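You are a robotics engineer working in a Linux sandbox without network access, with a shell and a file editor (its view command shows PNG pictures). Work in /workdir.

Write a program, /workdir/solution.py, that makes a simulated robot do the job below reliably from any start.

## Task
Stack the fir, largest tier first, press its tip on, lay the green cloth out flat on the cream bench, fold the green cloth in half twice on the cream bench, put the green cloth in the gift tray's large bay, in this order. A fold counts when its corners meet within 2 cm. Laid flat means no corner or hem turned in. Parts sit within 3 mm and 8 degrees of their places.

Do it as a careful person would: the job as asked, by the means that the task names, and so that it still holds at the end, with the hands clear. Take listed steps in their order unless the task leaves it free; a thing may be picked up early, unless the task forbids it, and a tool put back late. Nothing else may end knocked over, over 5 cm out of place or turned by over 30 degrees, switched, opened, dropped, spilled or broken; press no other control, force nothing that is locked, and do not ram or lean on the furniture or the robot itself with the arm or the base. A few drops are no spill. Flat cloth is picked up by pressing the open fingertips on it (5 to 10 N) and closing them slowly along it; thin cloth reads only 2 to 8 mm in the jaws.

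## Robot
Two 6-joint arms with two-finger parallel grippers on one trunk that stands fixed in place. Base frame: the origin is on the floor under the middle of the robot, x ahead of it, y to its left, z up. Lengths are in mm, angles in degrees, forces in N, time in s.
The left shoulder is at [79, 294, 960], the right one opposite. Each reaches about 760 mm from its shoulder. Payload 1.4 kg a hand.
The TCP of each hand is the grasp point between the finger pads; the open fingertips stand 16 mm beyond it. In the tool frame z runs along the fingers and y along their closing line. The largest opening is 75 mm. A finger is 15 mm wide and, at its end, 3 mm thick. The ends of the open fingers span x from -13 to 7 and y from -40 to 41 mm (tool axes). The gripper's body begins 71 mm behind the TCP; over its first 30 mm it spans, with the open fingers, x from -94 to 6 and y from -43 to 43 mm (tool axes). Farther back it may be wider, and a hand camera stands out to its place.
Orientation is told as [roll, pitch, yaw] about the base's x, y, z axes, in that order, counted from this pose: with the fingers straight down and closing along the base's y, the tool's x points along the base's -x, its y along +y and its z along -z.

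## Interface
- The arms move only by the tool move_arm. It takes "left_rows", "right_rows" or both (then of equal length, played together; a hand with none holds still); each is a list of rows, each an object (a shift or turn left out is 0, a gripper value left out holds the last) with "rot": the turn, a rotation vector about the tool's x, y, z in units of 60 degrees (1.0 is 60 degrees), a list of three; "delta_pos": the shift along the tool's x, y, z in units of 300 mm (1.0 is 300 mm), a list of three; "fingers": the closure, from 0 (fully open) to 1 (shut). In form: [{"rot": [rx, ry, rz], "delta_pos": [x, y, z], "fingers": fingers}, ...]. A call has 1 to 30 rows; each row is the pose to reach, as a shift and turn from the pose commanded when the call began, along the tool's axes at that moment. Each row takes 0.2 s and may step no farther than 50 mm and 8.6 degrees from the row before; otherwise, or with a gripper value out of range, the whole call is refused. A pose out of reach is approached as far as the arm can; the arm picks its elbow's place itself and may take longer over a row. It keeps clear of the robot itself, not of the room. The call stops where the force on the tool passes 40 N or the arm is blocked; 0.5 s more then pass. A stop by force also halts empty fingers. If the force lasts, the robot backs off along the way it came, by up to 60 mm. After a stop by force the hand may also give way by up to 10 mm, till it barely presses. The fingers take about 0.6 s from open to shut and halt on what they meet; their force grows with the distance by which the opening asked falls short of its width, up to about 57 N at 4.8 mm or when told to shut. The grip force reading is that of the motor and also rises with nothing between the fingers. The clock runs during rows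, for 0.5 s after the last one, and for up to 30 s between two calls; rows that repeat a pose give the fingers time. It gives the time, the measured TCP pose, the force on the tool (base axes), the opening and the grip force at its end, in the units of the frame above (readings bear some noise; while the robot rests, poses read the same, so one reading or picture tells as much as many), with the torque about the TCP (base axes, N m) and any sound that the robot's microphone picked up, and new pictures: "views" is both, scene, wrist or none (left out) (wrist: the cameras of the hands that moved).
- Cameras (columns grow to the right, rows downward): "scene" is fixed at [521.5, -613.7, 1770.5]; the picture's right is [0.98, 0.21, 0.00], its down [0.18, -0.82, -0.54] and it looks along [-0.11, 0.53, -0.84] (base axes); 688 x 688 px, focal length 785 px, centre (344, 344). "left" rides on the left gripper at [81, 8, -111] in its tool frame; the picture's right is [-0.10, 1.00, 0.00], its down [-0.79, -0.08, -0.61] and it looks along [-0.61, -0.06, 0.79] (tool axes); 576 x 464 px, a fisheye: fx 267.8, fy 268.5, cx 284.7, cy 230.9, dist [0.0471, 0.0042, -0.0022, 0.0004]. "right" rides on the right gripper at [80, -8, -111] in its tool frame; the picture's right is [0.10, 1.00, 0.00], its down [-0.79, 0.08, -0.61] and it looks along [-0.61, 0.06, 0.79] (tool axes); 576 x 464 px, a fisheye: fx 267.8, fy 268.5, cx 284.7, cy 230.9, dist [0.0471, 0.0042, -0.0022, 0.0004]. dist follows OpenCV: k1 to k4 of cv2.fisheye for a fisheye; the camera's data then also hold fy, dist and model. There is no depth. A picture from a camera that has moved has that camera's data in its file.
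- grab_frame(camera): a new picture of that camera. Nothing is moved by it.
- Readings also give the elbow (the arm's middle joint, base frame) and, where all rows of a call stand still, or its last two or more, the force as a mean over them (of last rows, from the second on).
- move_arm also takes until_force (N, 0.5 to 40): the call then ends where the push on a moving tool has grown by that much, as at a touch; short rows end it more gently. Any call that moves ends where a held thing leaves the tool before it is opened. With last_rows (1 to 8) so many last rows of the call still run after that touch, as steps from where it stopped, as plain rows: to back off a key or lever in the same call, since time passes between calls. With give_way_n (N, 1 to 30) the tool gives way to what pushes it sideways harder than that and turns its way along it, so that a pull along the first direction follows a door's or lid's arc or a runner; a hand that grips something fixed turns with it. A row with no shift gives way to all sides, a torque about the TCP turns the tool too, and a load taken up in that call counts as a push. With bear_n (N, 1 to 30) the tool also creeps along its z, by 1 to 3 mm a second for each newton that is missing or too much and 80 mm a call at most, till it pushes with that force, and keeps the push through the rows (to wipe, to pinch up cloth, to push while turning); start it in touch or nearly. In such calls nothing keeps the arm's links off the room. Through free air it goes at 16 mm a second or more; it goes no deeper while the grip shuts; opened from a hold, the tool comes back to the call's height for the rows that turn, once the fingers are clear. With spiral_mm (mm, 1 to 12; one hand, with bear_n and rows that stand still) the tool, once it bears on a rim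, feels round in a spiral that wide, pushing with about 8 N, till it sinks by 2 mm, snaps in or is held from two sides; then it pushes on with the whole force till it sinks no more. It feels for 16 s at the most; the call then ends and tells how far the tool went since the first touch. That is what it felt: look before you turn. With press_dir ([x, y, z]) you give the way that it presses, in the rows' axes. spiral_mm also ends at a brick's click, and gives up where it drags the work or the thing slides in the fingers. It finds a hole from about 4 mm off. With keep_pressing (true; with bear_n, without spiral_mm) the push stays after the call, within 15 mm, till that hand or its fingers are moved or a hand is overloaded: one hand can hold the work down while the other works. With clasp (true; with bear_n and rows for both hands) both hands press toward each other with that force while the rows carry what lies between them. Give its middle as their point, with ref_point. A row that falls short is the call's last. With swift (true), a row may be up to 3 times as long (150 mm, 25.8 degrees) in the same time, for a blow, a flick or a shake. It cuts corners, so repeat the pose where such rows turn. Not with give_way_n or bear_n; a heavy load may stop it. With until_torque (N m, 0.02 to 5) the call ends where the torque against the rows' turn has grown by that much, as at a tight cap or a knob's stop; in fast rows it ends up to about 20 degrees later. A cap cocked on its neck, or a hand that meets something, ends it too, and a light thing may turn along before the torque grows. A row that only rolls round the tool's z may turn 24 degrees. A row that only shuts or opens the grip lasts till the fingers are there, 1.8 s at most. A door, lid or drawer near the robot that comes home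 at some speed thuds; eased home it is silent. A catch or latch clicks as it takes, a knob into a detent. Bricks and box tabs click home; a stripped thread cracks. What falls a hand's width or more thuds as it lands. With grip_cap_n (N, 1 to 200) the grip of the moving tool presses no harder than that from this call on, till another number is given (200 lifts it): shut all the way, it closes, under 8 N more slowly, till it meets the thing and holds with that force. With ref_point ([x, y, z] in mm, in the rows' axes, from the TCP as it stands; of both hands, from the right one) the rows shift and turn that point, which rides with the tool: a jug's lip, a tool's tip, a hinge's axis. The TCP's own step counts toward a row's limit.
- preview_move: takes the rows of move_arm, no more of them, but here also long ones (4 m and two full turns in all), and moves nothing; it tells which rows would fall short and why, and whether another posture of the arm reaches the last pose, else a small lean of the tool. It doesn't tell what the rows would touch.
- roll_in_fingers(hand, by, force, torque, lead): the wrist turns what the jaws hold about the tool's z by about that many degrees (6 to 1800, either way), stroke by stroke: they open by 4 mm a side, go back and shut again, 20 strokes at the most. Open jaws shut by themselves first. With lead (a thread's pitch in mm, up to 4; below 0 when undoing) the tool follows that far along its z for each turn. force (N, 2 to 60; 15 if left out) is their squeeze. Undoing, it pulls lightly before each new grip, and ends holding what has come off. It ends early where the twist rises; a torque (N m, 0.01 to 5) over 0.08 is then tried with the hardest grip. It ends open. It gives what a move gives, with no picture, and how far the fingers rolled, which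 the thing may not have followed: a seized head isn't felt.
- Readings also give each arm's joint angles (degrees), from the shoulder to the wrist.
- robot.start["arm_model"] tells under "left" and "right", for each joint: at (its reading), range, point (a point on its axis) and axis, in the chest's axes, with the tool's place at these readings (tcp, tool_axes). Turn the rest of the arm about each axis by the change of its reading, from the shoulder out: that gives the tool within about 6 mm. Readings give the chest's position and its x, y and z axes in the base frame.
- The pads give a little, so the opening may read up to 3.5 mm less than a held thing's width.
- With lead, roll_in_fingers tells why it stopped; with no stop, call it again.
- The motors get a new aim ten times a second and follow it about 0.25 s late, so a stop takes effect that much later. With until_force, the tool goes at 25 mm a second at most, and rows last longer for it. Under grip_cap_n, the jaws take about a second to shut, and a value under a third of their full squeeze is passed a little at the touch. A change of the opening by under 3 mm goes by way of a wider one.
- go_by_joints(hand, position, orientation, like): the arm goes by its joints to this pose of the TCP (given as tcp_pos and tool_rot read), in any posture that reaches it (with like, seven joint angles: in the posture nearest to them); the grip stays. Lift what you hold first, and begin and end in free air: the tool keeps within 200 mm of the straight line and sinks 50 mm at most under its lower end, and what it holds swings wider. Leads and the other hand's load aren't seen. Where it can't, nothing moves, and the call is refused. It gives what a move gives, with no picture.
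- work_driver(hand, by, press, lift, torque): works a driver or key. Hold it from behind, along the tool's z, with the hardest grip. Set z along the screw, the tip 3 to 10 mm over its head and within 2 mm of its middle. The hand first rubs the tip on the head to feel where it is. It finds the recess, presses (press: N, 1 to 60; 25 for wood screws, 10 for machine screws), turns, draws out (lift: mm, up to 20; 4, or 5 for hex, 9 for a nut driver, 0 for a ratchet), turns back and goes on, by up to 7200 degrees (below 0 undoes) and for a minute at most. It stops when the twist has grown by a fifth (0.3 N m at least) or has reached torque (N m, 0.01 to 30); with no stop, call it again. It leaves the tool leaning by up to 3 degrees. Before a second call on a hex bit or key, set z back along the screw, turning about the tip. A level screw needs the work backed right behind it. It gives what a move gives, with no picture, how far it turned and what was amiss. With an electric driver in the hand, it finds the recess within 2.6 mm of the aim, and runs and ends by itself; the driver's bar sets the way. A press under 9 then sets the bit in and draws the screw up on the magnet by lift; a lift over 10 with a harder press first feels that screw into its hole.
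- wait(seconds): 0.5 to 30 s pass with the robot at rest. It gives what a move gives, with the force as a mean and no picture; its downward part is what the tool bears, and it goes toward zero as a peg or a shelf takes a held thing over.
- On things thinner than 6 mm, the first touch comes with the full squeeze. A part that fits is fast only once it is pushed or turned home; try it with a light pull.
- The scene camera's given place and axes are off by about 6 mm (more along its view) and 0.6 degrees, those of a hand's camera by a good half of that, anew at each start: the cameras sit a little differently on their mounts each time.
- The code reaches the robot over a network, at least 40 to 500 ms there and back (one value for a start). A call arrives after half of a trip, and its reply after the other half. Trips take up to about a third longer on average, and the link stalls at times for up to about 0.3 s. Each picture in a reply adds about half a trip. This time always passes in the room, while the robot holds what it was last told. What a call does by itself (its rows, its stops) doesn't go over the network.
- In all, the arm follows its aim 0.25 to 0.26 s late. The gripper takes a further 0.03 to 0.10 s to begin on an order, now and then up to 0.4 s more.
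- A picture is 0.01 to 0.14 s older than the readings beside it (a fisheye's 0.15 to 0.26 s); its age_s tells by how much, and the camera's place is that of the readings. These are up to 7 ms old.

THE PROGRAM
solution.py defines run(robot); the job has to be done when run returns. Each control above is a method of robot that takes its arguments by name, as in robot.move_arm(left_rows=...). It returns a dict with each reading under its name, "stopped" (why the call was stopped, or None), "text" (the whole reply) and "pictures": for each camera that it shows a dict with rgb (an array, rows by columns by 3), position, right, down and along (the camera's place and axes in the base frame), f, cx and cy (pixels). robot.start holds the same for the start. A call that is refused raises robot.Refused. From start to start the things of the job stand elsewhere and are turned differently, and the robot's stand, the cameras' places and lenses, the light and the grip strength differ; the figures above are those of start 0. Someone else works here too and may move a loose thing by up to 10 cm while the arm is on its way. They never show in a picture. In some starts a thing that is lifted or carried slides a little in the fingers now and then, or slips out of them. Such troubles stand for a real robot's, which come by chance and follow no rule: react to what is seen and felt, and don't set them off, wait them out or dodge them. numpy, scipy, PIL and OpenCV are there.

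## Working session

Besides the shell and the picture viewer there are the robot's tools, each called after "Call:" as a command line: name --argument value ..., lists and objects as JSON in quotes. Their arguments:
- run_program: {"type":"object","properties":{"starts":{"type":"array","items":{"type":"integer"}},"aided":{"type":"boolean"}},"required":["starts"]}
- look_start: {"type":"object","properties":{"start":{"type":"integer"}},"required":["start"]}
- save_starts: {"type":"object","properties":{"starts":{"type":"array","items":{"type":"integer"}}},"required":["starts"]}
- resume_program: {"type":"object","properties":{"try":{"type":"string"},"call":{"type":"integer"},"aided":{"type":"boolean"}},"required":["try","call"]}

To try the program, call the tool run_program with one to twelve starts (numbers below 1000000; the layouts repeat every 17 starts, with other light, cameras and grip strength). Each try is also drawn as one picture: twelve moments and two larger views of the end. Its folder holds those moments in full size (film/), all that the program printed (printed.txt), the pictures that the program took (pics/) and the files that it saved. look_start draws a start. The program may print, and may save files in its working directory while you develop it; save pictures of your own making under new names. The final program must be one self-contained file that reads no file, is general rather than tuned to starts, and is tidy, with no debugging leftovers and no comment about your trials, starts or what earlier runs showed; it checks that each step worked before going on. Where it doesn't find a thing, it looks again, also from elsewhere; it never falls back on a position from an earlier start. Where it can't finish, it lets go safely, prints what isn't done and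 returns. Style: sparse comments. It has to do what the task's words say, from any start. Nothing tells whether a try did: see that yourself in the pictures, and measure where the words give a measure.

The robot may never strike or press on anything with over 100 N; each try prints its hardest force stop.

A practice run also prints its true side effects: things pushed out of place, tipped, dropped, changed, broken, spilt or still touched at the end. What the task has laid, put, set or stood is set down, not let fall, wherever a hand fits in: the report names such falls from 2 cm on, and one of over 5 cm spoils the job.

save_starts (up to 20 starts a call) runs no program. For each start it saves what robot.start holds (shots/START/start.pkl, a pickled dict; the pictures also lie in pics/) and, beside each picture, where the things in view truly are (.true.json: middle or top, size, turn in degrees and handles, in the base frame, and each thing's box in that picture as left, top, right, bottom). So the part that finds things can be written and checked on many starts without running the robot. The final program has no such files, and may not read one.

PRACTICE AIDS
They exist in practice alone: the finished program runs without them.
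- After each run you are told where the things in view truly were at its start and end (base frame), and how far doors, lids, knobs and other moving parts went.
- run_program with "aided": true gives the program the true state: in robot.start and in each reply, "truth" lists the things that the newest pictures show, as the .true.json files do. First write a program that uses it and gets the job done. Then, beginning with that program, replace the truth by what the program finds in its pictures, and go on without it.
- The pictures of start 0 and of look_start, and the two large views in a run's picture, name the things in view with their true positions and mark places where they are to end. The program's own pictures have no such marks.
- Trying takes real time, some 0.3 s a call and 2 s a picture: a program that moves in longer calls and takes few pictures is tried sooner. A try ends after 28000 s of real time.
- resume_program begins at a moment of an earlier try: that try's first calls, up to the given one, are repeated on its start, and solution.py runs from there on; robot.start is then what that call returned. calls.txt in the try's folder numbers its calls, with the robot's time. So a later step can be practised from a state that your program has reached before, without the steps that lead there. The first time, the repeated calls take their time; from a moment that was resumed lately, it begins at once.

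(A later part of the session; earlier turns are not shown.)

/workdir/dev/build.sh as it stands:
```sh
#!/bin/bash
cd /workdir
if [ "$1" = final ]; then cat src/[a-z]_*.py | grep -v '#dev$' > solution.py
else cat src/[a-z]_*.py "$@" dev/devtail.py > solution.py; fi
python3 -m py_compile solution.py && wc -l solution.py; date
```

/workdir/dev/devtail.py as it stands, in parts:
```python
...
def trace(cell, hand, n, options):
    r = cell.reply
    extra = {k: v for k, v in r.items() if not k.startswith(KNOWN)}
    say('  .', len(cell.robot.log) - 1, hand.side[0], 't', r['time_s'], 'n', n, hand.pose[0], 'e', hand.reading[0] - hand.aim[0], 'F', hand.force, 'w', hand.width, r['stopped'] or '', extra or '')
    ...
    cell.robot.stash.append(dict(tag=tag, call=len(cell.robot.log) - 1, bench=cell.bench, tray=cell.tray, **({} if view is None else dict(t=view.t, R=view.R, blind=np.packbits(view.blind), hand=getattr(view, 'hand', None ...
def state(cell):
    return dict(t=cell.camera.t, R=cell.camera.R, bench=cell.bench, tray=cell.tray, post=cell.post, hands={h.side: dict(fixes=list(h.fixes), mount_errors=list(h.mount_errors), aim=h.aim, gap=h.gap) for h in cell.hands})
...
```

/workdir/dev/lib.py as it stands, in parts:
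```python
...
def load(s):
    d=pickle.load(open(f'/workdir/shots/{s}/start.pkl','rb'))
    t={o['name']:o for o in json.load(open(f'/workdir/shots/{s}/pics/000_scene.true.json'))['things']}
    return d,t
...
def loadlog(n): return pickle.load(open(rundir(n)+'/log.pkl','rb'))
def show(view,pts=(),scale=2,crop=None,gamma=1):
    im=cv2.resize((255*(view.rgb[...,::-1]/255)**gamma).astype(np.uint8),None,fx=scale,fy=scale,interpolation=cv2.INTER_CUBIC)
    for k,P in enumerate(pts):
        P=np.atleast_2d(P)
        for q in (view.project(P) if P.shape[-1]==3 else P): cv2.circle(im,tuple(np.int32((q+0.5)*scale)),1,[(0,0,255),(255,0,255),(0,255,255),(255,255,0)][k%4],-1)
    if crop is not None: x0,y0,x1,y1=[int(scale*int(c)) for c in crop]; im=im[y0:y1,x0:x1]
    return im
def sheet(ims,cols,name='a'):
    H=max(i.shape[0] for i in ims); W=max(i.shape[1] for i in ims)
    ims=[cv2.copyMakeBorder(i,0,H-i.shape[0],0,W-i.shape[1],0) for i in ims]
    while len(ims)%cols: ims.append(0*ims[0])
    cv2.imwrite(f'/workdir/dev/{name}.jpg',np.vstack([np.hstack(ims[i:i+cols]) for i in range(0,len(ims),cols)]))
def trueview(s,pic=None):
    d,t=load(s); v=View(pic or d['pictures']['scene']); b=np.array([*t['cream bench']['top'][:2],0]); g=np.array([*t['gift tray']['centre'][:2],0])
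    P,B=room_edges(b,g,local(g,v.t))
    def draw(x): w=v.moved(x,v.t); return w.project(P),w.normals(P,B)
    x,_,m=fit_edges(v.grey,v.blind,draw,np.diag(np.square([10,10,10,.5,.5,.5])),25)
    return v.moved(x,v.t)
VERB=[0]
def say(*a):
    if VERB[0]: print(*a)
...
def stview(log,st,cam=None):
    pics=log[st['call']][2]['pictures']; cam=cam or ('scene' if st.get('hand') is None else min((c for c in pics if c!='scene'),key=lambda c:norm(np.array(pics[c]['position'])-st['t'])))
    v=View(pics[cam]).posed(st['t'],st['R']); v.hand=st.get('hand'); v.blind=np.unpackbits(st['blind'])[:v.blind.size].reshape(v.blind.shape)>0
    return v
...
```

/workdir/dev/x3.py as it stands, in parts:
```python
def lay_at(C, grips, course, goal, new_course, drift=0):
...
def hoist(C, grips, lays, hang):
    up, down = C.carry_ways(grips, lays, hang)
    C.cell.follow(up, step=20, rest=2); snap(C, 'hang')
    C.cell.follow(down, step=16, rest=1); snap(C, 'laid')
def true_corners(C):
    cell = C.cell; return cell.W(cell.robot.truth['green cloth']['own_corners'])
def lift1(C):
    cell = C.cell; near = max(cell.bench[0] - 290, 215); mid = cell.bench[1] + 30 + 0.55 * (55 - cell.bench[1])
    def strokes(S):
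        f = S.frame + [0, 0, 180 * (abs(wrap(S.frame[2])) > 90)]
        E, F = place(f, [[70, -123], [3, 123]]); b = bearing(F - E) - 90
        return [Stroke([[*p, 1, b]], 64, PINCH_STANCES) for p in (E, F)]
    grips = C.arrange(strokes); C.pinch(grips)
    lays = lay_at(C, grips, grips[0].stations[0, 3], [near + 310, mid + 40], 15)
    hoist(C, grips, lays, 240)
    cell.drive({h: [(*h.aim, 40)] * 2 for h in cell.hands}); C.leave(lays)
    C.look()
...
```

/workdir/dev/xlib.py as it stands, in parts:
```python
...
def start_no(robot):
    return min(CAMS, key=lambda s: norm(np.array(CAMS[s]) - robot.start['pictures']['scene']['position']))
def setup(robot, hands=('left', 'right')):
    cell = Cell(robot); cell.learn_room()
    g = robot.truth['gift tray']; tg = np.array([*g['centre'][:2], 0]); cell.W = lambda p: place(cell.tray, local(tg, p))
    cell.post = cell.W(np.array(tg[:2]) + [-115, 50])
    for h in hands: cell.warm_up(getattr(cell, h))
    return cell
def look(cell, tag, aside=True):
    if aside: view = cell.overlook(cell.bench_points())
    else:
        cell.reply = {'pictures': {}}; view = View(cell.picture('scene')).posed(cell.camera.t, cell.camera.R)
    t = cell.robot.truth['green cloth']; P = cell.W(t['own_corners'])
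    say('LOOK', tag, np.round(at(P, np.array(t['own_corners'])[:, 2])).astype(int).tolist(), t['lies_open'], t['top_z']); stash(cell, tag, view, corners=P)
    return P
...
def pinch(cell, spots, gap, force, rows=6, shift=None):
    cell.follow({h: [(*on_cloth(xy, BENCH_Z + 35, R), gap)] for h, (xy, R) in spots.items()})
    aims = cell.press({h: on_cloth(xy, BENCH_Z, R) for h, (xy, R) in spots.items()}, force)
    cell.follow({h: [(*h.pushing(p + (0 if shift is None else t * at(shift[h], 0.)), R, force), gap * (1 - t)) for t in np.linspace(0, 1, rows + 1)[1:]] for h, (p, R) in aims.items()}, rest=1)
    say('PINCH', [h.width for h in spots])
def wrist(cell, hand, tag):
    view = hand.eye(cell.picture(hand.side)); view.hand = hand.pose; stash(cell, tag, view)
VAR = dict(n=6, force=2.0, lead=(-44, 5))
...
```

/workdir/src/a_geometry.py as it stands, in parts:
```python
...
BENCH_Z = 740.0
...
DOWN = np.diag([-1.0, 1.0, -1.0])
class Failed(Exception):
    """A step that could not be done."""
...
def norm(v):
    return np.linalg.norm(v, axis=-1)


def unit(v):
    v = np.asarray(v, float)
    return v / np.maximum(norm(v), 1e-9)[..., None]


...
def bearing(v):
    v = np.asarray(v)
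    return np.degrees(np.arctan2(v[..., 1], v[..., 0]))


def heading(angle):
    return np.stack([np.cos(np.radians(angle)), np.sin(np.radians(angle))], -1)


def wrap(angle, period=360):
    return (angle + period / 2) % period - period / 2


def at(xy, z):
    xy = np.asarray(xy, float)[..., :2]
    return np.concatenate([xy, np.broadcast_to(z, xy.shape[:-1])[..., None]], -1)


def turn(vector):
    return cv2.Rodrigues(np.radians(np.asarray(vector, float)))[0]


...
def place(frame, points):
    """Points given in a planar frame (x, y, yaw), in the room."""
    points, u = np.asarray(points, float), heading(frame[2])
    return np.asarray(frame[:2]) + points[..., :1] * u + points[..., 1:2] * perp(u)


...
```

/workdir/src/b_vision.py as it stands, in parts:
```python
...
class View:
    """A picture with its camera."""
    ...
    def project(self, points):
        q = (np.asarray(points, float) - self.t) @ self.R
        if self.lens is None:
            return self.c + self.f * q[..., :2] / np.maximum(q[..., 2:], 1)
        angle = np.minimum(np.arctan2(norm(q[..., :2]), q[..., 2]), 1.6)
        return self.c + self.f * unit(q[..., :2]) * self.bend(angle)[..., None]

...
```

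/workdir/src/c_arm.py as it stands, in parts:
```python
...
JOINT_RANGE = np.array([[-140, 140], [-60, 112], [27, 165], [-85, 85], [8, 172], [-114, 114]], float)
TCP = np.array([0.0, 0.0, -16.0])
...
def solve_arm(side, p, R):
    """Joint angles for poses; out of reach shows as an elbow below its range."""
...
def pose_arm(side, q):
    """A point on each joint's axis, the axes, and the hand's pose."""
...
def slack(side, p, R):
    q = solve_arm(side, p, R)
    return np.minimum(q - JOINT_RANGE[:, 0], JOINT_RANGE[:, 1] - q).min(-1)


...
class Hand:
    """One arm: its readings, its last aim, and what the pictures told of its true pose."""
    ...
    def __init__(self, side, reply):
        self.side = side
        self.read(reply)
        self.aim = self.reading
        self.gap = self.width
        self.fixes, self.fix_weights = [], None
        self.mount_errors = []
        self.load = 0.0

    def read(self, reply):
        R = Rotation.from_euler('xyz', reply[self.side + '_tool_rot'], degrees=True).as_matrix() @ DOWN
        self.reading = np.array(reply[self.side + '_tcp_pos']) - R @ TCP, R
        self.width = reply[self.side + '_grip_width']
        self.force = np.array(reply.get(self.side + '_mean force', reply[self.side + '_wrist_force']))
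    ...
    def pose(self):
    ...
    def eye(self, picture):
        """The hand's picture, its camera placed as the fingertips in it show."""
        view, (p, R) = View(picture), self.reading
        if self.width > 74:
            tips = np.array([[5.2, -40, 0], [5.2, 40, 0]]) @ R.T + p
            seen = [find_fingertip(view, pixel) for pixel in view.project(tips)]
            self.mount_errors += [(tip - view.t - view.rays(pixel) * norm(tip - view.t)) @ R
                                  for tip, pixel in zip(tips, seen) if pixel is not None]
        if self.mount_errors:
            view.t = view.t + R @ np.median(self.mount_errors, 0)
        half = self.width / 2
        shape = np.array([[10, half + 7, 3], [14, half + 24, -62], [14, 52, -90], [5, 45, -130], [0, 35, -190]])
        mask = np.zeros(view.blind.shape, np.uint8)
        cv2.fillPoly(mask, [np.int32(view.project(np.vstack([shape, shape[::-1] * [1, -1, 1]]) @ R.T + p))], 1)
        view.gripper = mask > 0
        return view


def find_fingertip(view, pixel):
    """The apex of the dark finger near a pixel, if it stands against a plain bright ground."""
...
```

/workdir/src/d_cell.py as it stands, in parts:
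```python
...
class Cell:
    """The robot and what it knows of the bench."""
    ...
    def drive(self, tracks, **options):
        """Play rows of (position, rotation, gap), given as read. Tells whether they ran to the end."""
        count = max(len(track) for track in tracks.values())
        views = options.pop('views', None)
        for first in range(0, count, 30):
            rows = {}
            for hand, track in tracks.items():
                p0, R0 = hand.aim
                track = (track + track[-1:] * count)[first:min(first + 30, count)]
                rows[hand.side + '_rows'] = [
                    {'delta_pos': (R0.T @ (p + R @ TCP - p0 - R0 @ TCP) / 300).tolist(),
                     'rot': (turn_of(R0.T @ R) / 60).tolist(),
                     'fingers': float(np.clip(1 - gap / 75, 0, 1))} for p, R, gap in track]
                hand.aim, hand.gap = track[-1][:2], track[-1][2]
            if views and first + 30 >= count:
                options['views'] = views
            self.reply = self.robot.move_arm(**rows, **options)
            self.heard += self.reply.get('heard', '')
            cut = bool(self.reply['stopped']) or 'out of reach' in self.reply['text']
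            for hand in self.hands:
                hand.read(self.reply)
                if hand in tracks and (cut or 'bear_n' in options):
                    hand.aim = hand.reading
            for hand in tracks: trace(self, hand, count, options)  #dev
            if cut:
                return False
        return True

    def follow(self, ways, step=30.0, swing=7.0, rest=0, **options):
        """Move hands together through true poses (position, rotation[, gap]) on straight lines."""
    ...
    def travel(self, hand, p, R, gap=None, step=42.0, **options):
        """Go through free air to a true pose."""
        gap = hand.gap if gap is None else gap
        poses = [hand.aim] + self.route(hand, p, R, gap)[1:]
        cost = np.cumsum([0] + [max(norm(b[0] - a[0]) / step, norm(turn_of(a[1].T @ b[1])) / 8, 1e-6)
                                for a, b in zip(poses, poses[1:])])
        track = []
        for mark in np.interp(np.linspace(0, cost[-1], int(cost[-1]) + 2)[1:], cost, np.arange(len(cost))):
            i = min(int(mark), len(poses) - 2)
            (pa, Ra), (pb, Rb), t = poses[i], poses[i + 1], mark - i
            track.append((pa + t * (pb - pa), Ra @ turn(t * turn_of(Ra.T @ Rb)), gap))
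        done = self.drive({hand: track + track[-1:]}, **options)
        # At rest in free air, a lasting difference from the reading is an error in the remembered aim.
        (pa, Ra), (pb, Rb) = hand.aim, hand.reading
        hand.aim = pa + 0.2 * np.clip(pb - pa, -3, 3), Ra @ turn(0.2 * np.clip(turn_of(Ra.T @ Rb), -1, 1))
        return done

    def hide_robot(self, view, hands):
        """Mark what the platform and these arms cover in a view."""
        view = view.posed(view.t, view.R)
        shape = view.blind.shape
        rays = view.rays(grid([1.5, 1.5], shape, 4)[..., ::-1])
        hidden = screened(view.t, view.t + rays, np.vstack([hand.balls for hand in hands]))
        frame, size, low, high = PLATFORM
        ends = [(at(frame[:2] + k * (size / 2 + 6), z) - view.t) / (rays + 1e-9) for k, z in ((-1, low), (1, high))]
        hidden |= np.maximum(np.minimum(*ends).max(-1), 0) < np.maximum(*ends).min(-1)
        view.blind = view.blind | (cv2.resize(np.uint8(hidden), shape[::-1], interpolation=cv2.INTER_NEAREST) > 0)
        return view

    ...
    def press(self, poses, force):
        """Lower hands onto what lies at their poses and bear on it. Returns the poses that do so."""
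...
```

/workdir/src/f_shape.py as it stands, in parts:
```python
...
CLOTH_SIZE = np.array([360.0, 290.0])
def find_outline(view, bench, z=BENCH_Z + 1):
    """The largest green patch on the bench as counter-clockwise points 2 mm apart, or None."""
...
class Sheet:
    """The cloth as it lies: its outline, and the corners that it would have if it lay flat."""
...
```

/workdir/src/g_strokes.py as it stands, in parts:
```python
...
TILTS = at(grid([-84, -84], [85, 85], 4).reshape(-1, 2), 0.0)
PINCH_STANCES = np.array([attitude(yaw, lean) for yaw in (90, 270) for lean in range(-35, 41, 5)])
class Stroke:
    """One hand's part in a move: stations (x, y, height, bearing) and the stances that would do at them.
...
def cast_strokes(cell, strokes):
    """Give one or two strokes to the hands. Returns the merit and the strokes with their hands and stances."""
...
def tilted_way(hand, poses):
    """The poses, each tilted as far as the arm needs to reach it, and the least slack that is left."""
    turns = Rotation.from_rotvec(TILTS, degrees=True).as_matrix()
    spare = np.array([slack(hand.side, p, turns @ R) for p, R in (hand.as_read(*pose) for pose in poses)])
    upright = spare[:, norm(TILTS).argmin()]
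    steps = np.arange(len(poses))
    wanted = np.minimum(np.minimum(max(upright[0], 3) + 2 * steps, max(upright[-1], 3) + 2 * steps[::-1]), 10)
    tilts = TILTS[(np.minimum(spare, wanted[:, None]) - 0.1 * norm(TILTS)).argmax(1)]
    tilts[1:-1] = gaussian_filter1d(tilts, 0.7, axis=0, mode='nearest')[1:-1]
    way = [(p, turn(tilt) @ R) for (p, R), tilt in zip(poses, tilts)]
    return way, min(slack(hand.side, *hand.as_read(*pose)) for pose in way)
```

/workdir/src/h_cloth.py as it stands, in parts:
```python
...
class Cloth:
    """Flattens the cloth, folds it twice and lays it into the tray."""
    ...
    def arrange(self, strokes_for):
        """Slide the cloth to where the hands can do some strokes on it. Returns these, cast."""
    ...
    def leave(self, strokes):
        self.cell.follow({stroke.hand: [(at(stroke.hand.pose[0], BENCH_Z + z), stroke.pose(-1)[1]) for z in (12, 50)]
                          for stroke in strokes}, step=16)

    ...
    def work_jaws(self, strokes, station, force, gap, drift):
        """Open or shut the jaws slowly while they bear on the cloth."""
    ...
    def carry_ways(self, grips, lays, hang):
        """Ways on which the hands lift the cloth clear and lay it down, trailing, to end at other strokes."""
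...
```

```bash
cd /workdir/dev; grep -E '^  \. (18|2[0-8]|3[3-9]|40|4[6-9]) r' ../runs/012_start5/say.txt | cut -c1-330; python3 - <<'E'
from lib import *
log=loadlog(12)
for i,(n,kw,r) in enumerate(log):
    t=[l for l in r.get('text','').split('\n') if not l.startswith(('time_s','left_','right_','chest','left j','right j')) and 'png' not in l and l.strip()]
    if t and i: print(i,[x[:230] for x in t][:2])
C={}
for s in list(range(17))+list(range(22,193,17)): C[s]=[round(float(x),1) for x in load(s)[0]['pictures']['scene']['position']]
print([C[s] for s in (5,22,39,56)])
L=open('xlib.py').read().split('\n'); L[0]='CAMS = '+repr(C); open('xlib.py','w').write('\n'.join(L))
E
```

```text
  . 18 r t 259.4 n 28 [291.2 -132.8 997.8] e [-0.1 0.3 0.8] F [1.5 0.9 1. ] w 2.2 
  . 20 r t 265.6 n 27 [555.5 -62.1 750.9] e [-1.5 -0. 0.9] F [-6. -2.5 1.4] w 2.2 
  . 22 r t 267.3 n 2 [555.9 -61.7 751.3] e [-1.1 0.2 1.3] F [-1.7 -0.7 0.3] w 40.1 
  . 23 r t 268.4 n 4 [563.7 -56.5 762.1] e [0. 0. 0.] F [-1.7 -1.5 7.7] w 40.0 {'right hand out of reach, approached as far as the arm can': "row 2 (row 2: the arm can't take that pose from this posture; short by 13.0 mm and 2.0 degrees)"}
  . 25 r t 276.1 n 15 [360.1 -297.5 990.7] e [-0.1 2.6 5.3] F [2.2 0.3 1.5] w 40.1 
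  . 28 r t 283.8 n 18 [336.3 -45. 781. ] e [-8.3 -3.7 -0.4] F [1.7 2.3 -1.2] w 56.2 
  . 35 r t 298.1 n 33 [612.3 -54.3 1047. ] e [0.9 2.5 -6.9] F [-5.2 -1.9 -1.7] w 0.0 
  . 36 r t 299.3 n 33 [624.6 -55.4 1053.7] e [1.6 2.7 -8.5] F [-3.3 -0.7 -1.6] w 0.0 
  . 38 r t 306.1 n 34 [306.7 -62.4 781.4] e [-7.2 -4.4 0.6] F [-1. -1.8 0.1] w 0.0 
  . 39 r t 307.4 n 34 [273.4 -62. 752. ] e [-8.8 -3.9 2.7] F [0.1 -0.2 1.8] w 0.0 
  . 46 r t 316.0 n 9 [255.7 -80.7 743.2] e [0. 0. 0.] F [-0.7 -1.2 1.8] w 56.3 stopped in row 8 (right hand): the arm was blocked (hand on something outside); the commanded pose is now the measured one {'right hand out of reach, approached as far as the arm can': "row 7 (row 7: the arm would meet the robot's body; short by 4.0 m
  . 47 r t 317.5 n 3 [254.8 -83.3 740.9] e [0. 0. 0.] F [-5.9 0.1 22.7] w 63.5 {'right hand out of reach, approached as far as the arm can': "row 2 (row 2: the arm would meet the robot's body; short by 3.0 mm and 0.0 degrees)", 'stops so far': 1}
  . 48 r t 318.5 n 2 [255.7 -84. 739.4] e [-6.6 -5.8 2. ] F [-12.2 0.3 30.8] w 62.8 {'stops so far': 1}
2 ['taken']
11 ['taken']
19 ['taken']
21 ['taken']
23 ["right hand out of reach, approached as far as the arm can: row 2 (row 2: the arm can't take that pose from this posture; short by 13.0 mm and 2.0 degrees)"]
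26 ['taken']
33 ['taken']
34 ['taken']
37 ['taken']
40 ['taken']
46 ["right hand out of reach, approached as far as the arm can: row 7 (row 7: the arm would meet the robot's body; short by 4.0 mm and 0.0 degrees)", 'stops so far: 1']
47 ["right hand out of reach, approached as far as the arm can: row 2 (row 2: the arm would meet the robot's body; short by 3.0 mm and 0.0 degrees)", 'stops so far: 1']
48 ['stops so far: 1']
49 ['taken']
50 ['taken']
51 ["right hand out of reach, approached as far as the arm can: row 1 (row 1: the arm would meet the robot's body; short by 14.0 mm and 1.0 degrees)", 'stops so far: 1']
52 ['stops so far: 1']
53 ['stops so far: 1']
54 ['taken']
[[495.0, 741.3, 1519.6], [85.1, -712.2, 1690.9], [486.9, -1230.2, 1707.0], [-91.2, -1307.6, 2136.5]]
```

```bash
cd /workdir/dev; cat > t5.py <<'E'
from lib import *
import re
for d in sorted(glob.glob('/workdir/runs/0*')):
    n=int(d.split('/')[-1][:3])
    if n<8 or n>12: continue
    log=pickle.load(open(d+'/log.pkl','rb')); txt=open(d+'/say.txt').read()
    for side in ('left','right'):
        h=Hand(side,log[0][2]); D=[]
        for _,_,r in log:
            if side+'_tcp_pos' in r: h.read(r)
            if side in r['pictures'] and h.width>74 and len(D)<5:
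                v=View(r['pictures'][side]); p,R=h.reading; tips=np.array([[5.2,-40,0],[5.2,40,0]])@R.T+p
                s=[find_fingertip(v,q) for q in v.project(tips)]
                if s[0] is None or s[1] is None: continue
                rays=v.rays(np.array(s)); nom=unit(tips-v.t); D.append(norm(tips.mean(0)-v.t)*(norm(nom[0]-nom[1])/norm(rays[0]-rays[1])-1))
        Z=[]
        for m in re.finditer(r'\. \d+ '+side[0]+r' t \S+ n (\d+) \[(.*?)\] e .*? F \[(.*?)\] w (\S+)',txt):
            z=float(m[2].split()[2]); F=float(m[3].split()[2]); w=float(m[4])
            if z<756 and ((n<10 and m[1]=='3' and w<59 and F>1) or (n>=10 and 3<F<12)): Z.append(z-(4.7 if n<10 else 1))
        if D and Z: print(d[-11:],side[0],'depth',np.round(D,1),'z',round(np.median(Z)-740,1),len(Z))
E
python3 t5.py
```

```text
008_start15 l depth [1.7 0.9] z 3.0 2
008_start15 r depth [-1.4 -0.3 -1. ] z -4.0 14
008_start16 r depth [-1.2 -1.4 -8.2] z -2.2 8
/008_start7 r depth [5.4 6.2 5.9 8.3 5.6] z 0.8 13
/009_start1 r depth [5.3 5.9 5.6 6.3 5.8] z 2.2 10
009_start10 l depth [2.4 2.3 2.7 2.9 3.3] z 8.8 2
009_start10 r depth [4.5 4.4 4.6 4.2 4. ] z 1.8 10
/009_start2 r depth [5.1 5.1 5.  5.9 5.4] z 1.2 11
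/009_start3 r depth [ 4.1  7.3 -2.5  4.  -5.6] z 1.0 11
009_start33 r depth [-1.2 -1.1 -1.2  5.6 -5.5] z -2.9 9
/009_start4 r depth [6.6 6.6 6.8 6.6 6.8] z 3.6 14
/009_start5 r depth [-1.6 -1.5 -1.  -9.6 -1.6] z -3.5 9
/009_start6 r depth [ 6.3  6.7  7.1 -3.6  6.1] z 2.8 12
/009_start8 r depth [3.9 4.  4.2 4.6 3.7] z 2.0 10
/009_start9 r depth [-0.8 -1.  -0.7 -0.5 -0.9] z -4.2 10
010_start10 l depth [2.4 2.1 2.9 3.6] z 2.4 5
010_start13 l depth [4.4 4.7 4.  4.9] z 2.0 6
/010_start4 l depth [-3.4 -3.5 -3.6] z 4.0 6
/010_start5 l depth [5.8 5.9 5.9] z 7.0 7
/010_start6 l depth [5.4 5.4 5.4] z 5.8 5
/010_start8 l depth [ 7.2 11.1] z 4.3 4
/011_start0 l depth [0.7 0.6 0.1 0.7] z 1.0 16
/011_start0 r depth [3.3 1.9] z 1.1 1
011_start10 l depth [2.4 2.  3. ] z 1.5 5
011_start10 r depth [4.5 4.3 4.3] z 0.3 3
011_start13 l depth [4.4 4.6 4.1 3.3 4.6] z 1.6 17
011_start13 r depth [0.1 0.3 0.3] z 0.5 4
/011_start7 l depth [3.3 4. ] z 4.0 16
/012_start5 l depth [5.9 5.9] z 5.8 7
/012_start5 r depth [-1.5 -1.4] z -0.6 6
```

```bash
cd /workdir/dev; cat > t6.py <<'E'
from lib import *
ims=[]
for n,side in (('10:4','left'),('9:3','right'),('9:33','right'),('10:8','left')):
    log=loadlog(n); h=Hand(side,log[0][2]); k=0
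    for _,_,r in log:
        if side+'_tcp_pos' in r: h.read(r)
        if side in r['pictures'] and h.width>74 and k<5:
            v=View(r['pictures'][side]); p,R=h.reading; tips=np.array([[5.2,-40,0],[5.2,40,0]])@R.T+p; k+=1
            for q in v.project(tips):
                s=find_fingertip(v,q); ims.append(show(v,[q] if s is None else [q,s],3,(q[0]-22,q[1]-14,q[0]+22,q[1]+30),.7))
    while len(ims)%10: ims.append(0*ims[0])
sheet(ims,10)
E
python3 t6.py
```

```text
(no output)
```

View /workdir/dev/a.jpg

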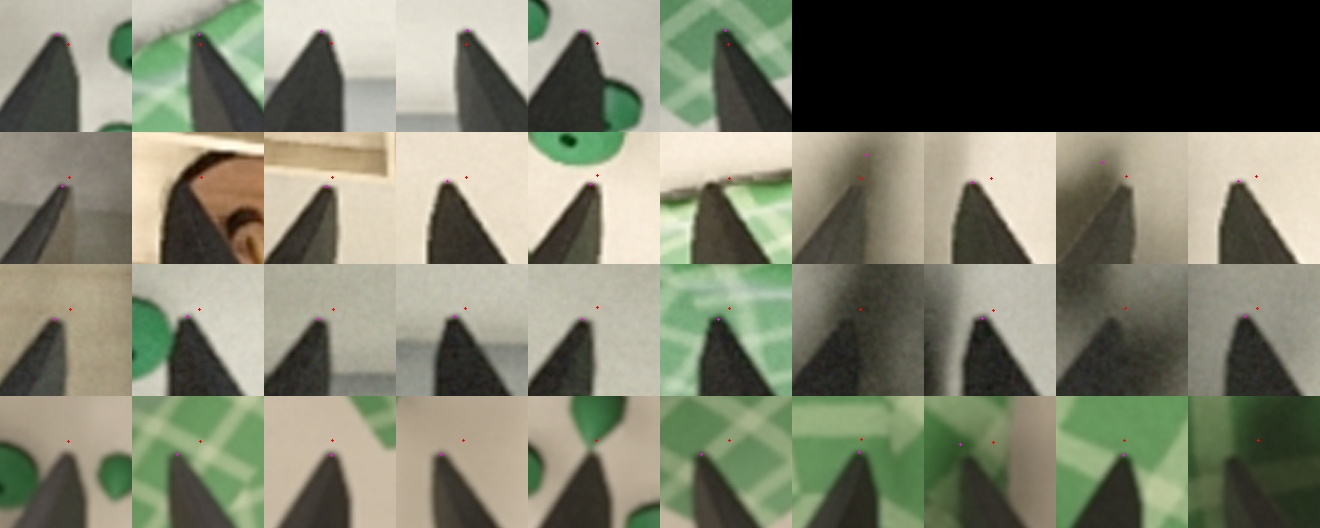

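```bash
cd /workdir && python3 - <<'E'
p='src/c_arm.py'; s=open(p).read()
a=s.index("        if self.width > 74:"); b=s.index("        half = self.width / 2")
s=s[:a]+'''        weight, pull = 1e-3 * np.eye(3), np.zeros(3)
        for tip, pixels in zip(np.array([[5.2, -39.8, 0], [5.2, 39.8, 0]]) @ R.T + p, self.tip_pixels):
            pixel = find_fingertip(view, view.project(tip)) if self.width > 74 else None
            if pixel is not None:
                pixels.append(pixel)
            if pixels:
                ray = view.rays(np.median(pixels, 0))
                across = np.eye(3) - np.outer(ray, ray)
                weight, pull = weight + across, pull + across @ (tip - view.t)
        view.t = view.t + np.linalg.solve(weight, pull)
'''+s[b:]
s=s.replace("        self.mount_errors = []\n","        self.tip_pixels = [], []\n        self.adrift = False\n")
open(p,'w').write(s)
p='src/d_cell.py'; s=open(p).read()
s=s.replace("""                if hand in tracks and (cut or 'bear_n' in options):
                    hand.aim = hand.reading""","""                if hand in tracks and cut:
                    hand.aim, hand.adrift = hand.reading, True""")
s=s.replace("""        gap = hand.gap if gap is None else gap
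        poses =""","""        gap = hand.gap if gap is None else gap
        if hand.adrift:
            self.restate_aim(hand)
        poses =""")
a=s.index("        done = self.drive({hand: track + track[-1:]}"); b=s.index("    def hide_robot")
s=s[:a]+'''        return self.drive({hand: track + track[-1:]}, **options)

    def restate_aim(self, hand):
        """Rows count from the last commanded pose, which is known only roughly after a move was cut short."""
        q = np.clip(solve_arm(hand.side, *hand.aim), *JOINT_RANGE.T)
        p, R = pose_arm(hand.side, q)[2]
        try:
            self.reply = self.robot.go_by_joints(
                hand=hand.side, position=(p + R @ TCP).tolist(),
                orientation=Rotation.from_matrix(R @ DOWN).as_euler('xyz', degrees=True).tolist())
        except self.robot.Refused:
            say('   RESTATE refused')  #dev
            return
        hand.read(self.reply)
        hand.adrift = bool(self.reply['stopped'])
        hand.aim = hand.reading if hand.adrift else (p, R)
        say('   RESTATE'); trace(self, hand, 0, {})  #dev

'''+s[b:]
open(p,'w').write(s)
p='src/c_arm.py'; s=open(p).read()
s=s.replace("self.adrift = False","self.adrift = True")
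open(p,'w').write(s)
p='dev/devtail.py'; s=open(p).read()
s=s[:s.index('def state(cell)')]+s[s.index('_run = '):]
open(p,'w').write(s)
p='src/h_cloth.py'; s=open(p).read()
s=s.replace("[(at(stroke.hand.pose[0], BENCH_Z + z), stroke.pose(-1)[1]) for z in (12, 50)]","[(at(stroke.hand.pose[0], BENCH_Z + z), stroke.hand.pose[1]) for z in (20, 50)]")
open(p,'w').write(s)
E
cat > dev/t4.py <<'E'
from lib import *
VERB[0]=1
exec(open('xlib.py').read()); exec(open('x3.py').read())
class Rb: pass
def mk(s):
    d,t=load(s); r=Rb(); r.start=d; cell=Cell(r); cell.camera=trueview(s); cell.bench=np.array([*t['cream bench']['top'][:2],0]); cell.tray=np.array([*t['gift tray']['centre'][:2],0]); cell.post=cell.tray[:2]+[-115,50]
    C=Cloth(cell); C.sheet=Sheet(find_outline(cell.camera,cell.bench),CLOTH_SIZE); return C,cell
if __name__=='__main__':
  C,cell=mk(5)
  for kind in (0,45,90):
    m,grips=cast_strokes(cell,[Stroke([[350,y,1,-sd*kind]],60,PINCH_STANCES) for y,sd in ((220,1),(0,-1))])
    for g in grips: g.hand.reading=g.pose(0)
    lays=lay_at(C,grips,180,[320,110],180,1); up,down=C.carry_ways(grips,lays,310)
    for h in up: print(kind,h.side,np.int32([slack(h.side,*p) for p in up[h]+down[h]]))
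    if kind==45: print(np.int32([[*p[0],*solve_arm(h.side,*p)] for p in up[h]+down[h]])[::2])
E
cd dev; python3 t4.py
```

```text
Traceback (most recent call last):
  File "/workdir/dev/t4.py", line 13, in <module>
    lays=lay_at(C,grips,180,[320,110],180,1); up,down=C.carry_ways(grips,lays,310)
                                                      ~~~~~~~~~~~~^^^^^^^^^^^^^^^^
  File "/workdir/src/h_cloth.py", line 130, in carry_ways
    top = end + (hang + VAR['extra']) * back + (hang + 15) * UP
                        ~~~^^^^^^^^^
KeyError: 'extra'
```

```bash
cd /workdir/dev; sed -i 's/^VAR = .*/VAR = dict(pinch=7, extra=25)/' lib.py xlib.py; python3 t4.py
```

```text
   carry spare -6.1 top [ 655.  110. 1066.] end [320. 110. 741.]
0 left [17 17 17 17 18 18 17 12 11 11 11 12 12 12 13 12 -6 11 14 15 11 10 10 10 11 13 18 18 18 17 17 17 16 16]
0 right [44 37 31 24 18 15 13 14 14 16 13 11 11 11 11 11 -2 13 12  9 10 11 13 13 15 15 14 13 14 17 22 29 34 40]
   carry spare -3.8 top [ 655.  110. 1066.] end [320. 110. 741.]
45 left [48 44 38 32 26 20 15 13 12 12 12 11 11 11 12 13 -3 11 13 11 12 11 10 10 11 12 15 20 27 33 39 45 43 37]
45 right [29 28 27 21 15 13 11 11 13 13 13 13 12 13 12 11  2 11 12 13 13 13 14 14 12 13 14 12 13 19 25 31 33 35]
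[[ 361    1  764   50   45   87   46   90  -84]
 [ 384    3  812   48   44   77   57   90  -86]
 [ 407    6  860   47   45   64   69   90  -87]
 [ 430    8  907   45   43   57   73   91  -89]
 [ 465   11  946   43   42   52   71   91  -92]
 [ 512   13  976   40   46   41   71   95  -94]
 [ 560   16 1006   36   46   39   62   90  -98]
 [ 607   18 1036   35   47   39   51   96 -101]
 [ 655   21 1066   32   52   29   45   91 -103]
 [ 618   21 1039   33   46   40   47   89 -101]
 [ 580   21 1006   37   47   40   56   96  -99]
 [ 540   21  966   38   48   41   64   91  -96]
 [ 500   21  927   41   51   41   72   91  -93]
 [ 460   21  887   44   50   51   70   92  -90]
 [ 420   21  847   47   51   56   71   90  -87]
 [ 380   21  808   50   47   73   59   90  -84]
 [ 340   21  768   54   45   86   48   90  -80]]
   carry spare -6.2 top [ 655.  110. 1066.] end [320. 110. 741.]
90 left [48 42 36 30 24 18 12 10 10 10 10 11 11 10 10 10 -6 11 10  9 10 11 11 12 12 10 11 17 24 30 37 43 49 44]
90 right [32 26 20 14 12 14 13 12 14 14 13 12 11 11 11 12 -4 10 13 11 13 13 13 12 14 14 14 15 14 15 18 24 31 36]
```

```bash
cd /workdir && python3 - <<'E'
p='src/g_strokes.py'; s=open(p).read()
a=s.index("    tilts = TILTS[(np.min"); b=s.index("    way = [(p, turn(tilt)")
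s=s[:a]+'''    tilts = np.zeros((len(poses), 3))
    for _ in range(3):
        tilts[1:-1] = gaussian_filter1d(tilts, 0.8, axis=0, mode='nearest')[1:-1]
        tilts = TILTS[(np.minimum(spare, wanted[:, None]) - 0.1 * cdist(tilts, TILTS)).argmax(1)]
'''+s[b:]
open(p,'w').write(s)
p='dev/x3.py'; s=open(p).read()
s=s[:s.index('def lift1')]+'''def pinch2(C, grips, drift, force):
    cell = C.cell; todo = list(grips)
    for k in range(3):
        VAR['pinch'] = force + 3 * k
        C.pinch([copy.copy(g) for g in todo], drift)
        todo = [g for g in todo if g.hand.width < 0.6]
        if not todo: return
        for g in todo: wrist(cell, g.hand, 'miss')
        C.leave(todo)
    raise Failed('no pinch')
def lift1(C):
    cell = C.cell
    def strokes(S):
        f = S.frame + [0, 0, 180 * (abs(wrap(S.frame[2])) > 90)]
        E, F = place(f, [[70, -123], [3, 123]]); b = bearing(F - E) - 90
        return [Stroke([[*p, 1, b]], 64, PINCH_STANCES) for p in (E, F)]
    grips = C.arrange(strokes); pinch2(C, grips, 0, 7)
    lays = lay_at(C, grips, grips[0].stations[0, 3], [530, 120], 12)
    up, down = C.carry_ways(grips, lays, 240); cell.follow({h: up[h] + down[h] for h in up}, step=30)
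    cell.drive({h: [(*h.aim, 40)] * 2 for h in cell.hands}); C.leave(lays)
    C.look()
def lift2(C, kind, out, gap, drift, force, release):
    cell = C.cell
    A, B = true_corners(C)[:2]; b = bearing(A - B) - 90; strokes = []
    for P, side in ((A, 1), (B, -1)):
        d = b - side * kind
        tip = P + out * heading(d) + (kind == 90) * 18 * heading(b) + (kind == 0) * 18 * heading(b - side * 90)
        strokes.append(Stroke([[*tip + (gap / 2 + 2) * heading(d), 1, d]], gap, PINCH_STANCES))
    m, grips = cast_strokes(cell, strokes); say('lift2', m)
    pinch2(C, grips, drift, force)
    wrist(cell, cell.left, 'pinch')
    lays = lay_at(C, grips, b + 180, [305, 130], 180, drift)
    hoist(C, grips, lays, 345 - (out + gap - 15) * np.cos(np.radians(kind)))
    def shifted(d, z, gap=None): return {s.hand: [(s.pose(0)[0] + at(d * heading(s.stations[0, 3]), z), s.pose(0)[1], s.hand.gap if gap is None else gap)] for s in lays}
    if release == 'press':
        aims = cell.press({s.hand: s.pose(0) for s in lays}, 4)
        for s in lays: s.stations = s.stations + [*aims[s.hand][0] - s.pose(0)[0], 0]
        C.work_jaws(lays, 0, 4, min(75, gap + 8), 1)
    else:
        cell.follow(shifted(-37, 9, 75), step=5, rest=1)
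    wrist(cell, cell.left, 'open')
    C.leave(lays)
    C.look()
def fold1(C, gap, release):
    cell = C.cell; c = C.sheet.corners
    E, F = (c[0] + c[1]) / 2, (c[2] + c[3]) / 2; u = unit(F - E); b = bearing(u * np.sign(u[1])) - 90
    m, grips = cast_strokes(cell, [Stroke([[*p, 1, b]], gap, PINCH_STANCES) for p in (E + 22 * u, F - 22 * u)]); say('fold1', m)
    pinch2(C, grips, 0, 7)
    lays = lay_at(C, grips, b + 180, [350, 120], 180)
    for s in lays:
        if release == 'tilt': s.stance = turn([0, -35, 0]) @ s.stance
    hoist(C, grips, lays, 165)
    def shifted(d, z, gap): return {s.hand: [(s.pose(0)[0] + [d, 0, z], s.pose(0)[1], gap)] for s in lays}
    if release == 'tilt':
        cell.follow(shifted(0, 12, 16), rest=2); cell.follow(shifted(-50, 24, 16), step=8)
    else:
        cell.follow(shifted(-22, 10, 50), step=5); cell.follow(shifted(-70, 14, 50), step=8)
    C.leave(lays); C.size = np.array([290., 180.]); C.look()
    P = true_corners(C); say('FOLD', P[0] - P[3], P[1] - P[2])
def experiment(robot):
    v = (start_no(robot) - 5) // 17
    cell = setup(robot); C = Cloth(cell); C.look()
    lift1(C)
    V = [(45, 14, 56, 0, 7, 'press'), (45, 28, 70, 1, 9, 'press'), (45, 5, 70, 1, 7, 'air'), (45, 14, 70, 0.5, 7, 'air'),
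         (90, 10, 56, 1, 7, 'press'), (90, 10, 56, 0.5, 7, 'air'), (90, -8, 70, 1, 7, 'air'), (90, 22, 60, 1, 9, 'press'),
         (0, 10, 56, 0, 7, 'press'), (0, -8, 70, 0, 7, 'air'), (0, 25, 56, 0, 7, 'air'), (90, -20, 64, 0, 7, 'air')][v]
    say('VARIANT', V); lift2(C, *V)
    fold1(C, (50, 64, 74)[v % 3], ('tilt', 'brush')[v % 2])
'''
open(p,'w').write(s)
E
dev/build.sh dev/xlib.py dev/x3.py
```

```text
1696 solution.py
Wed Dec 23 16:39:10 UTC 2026
```

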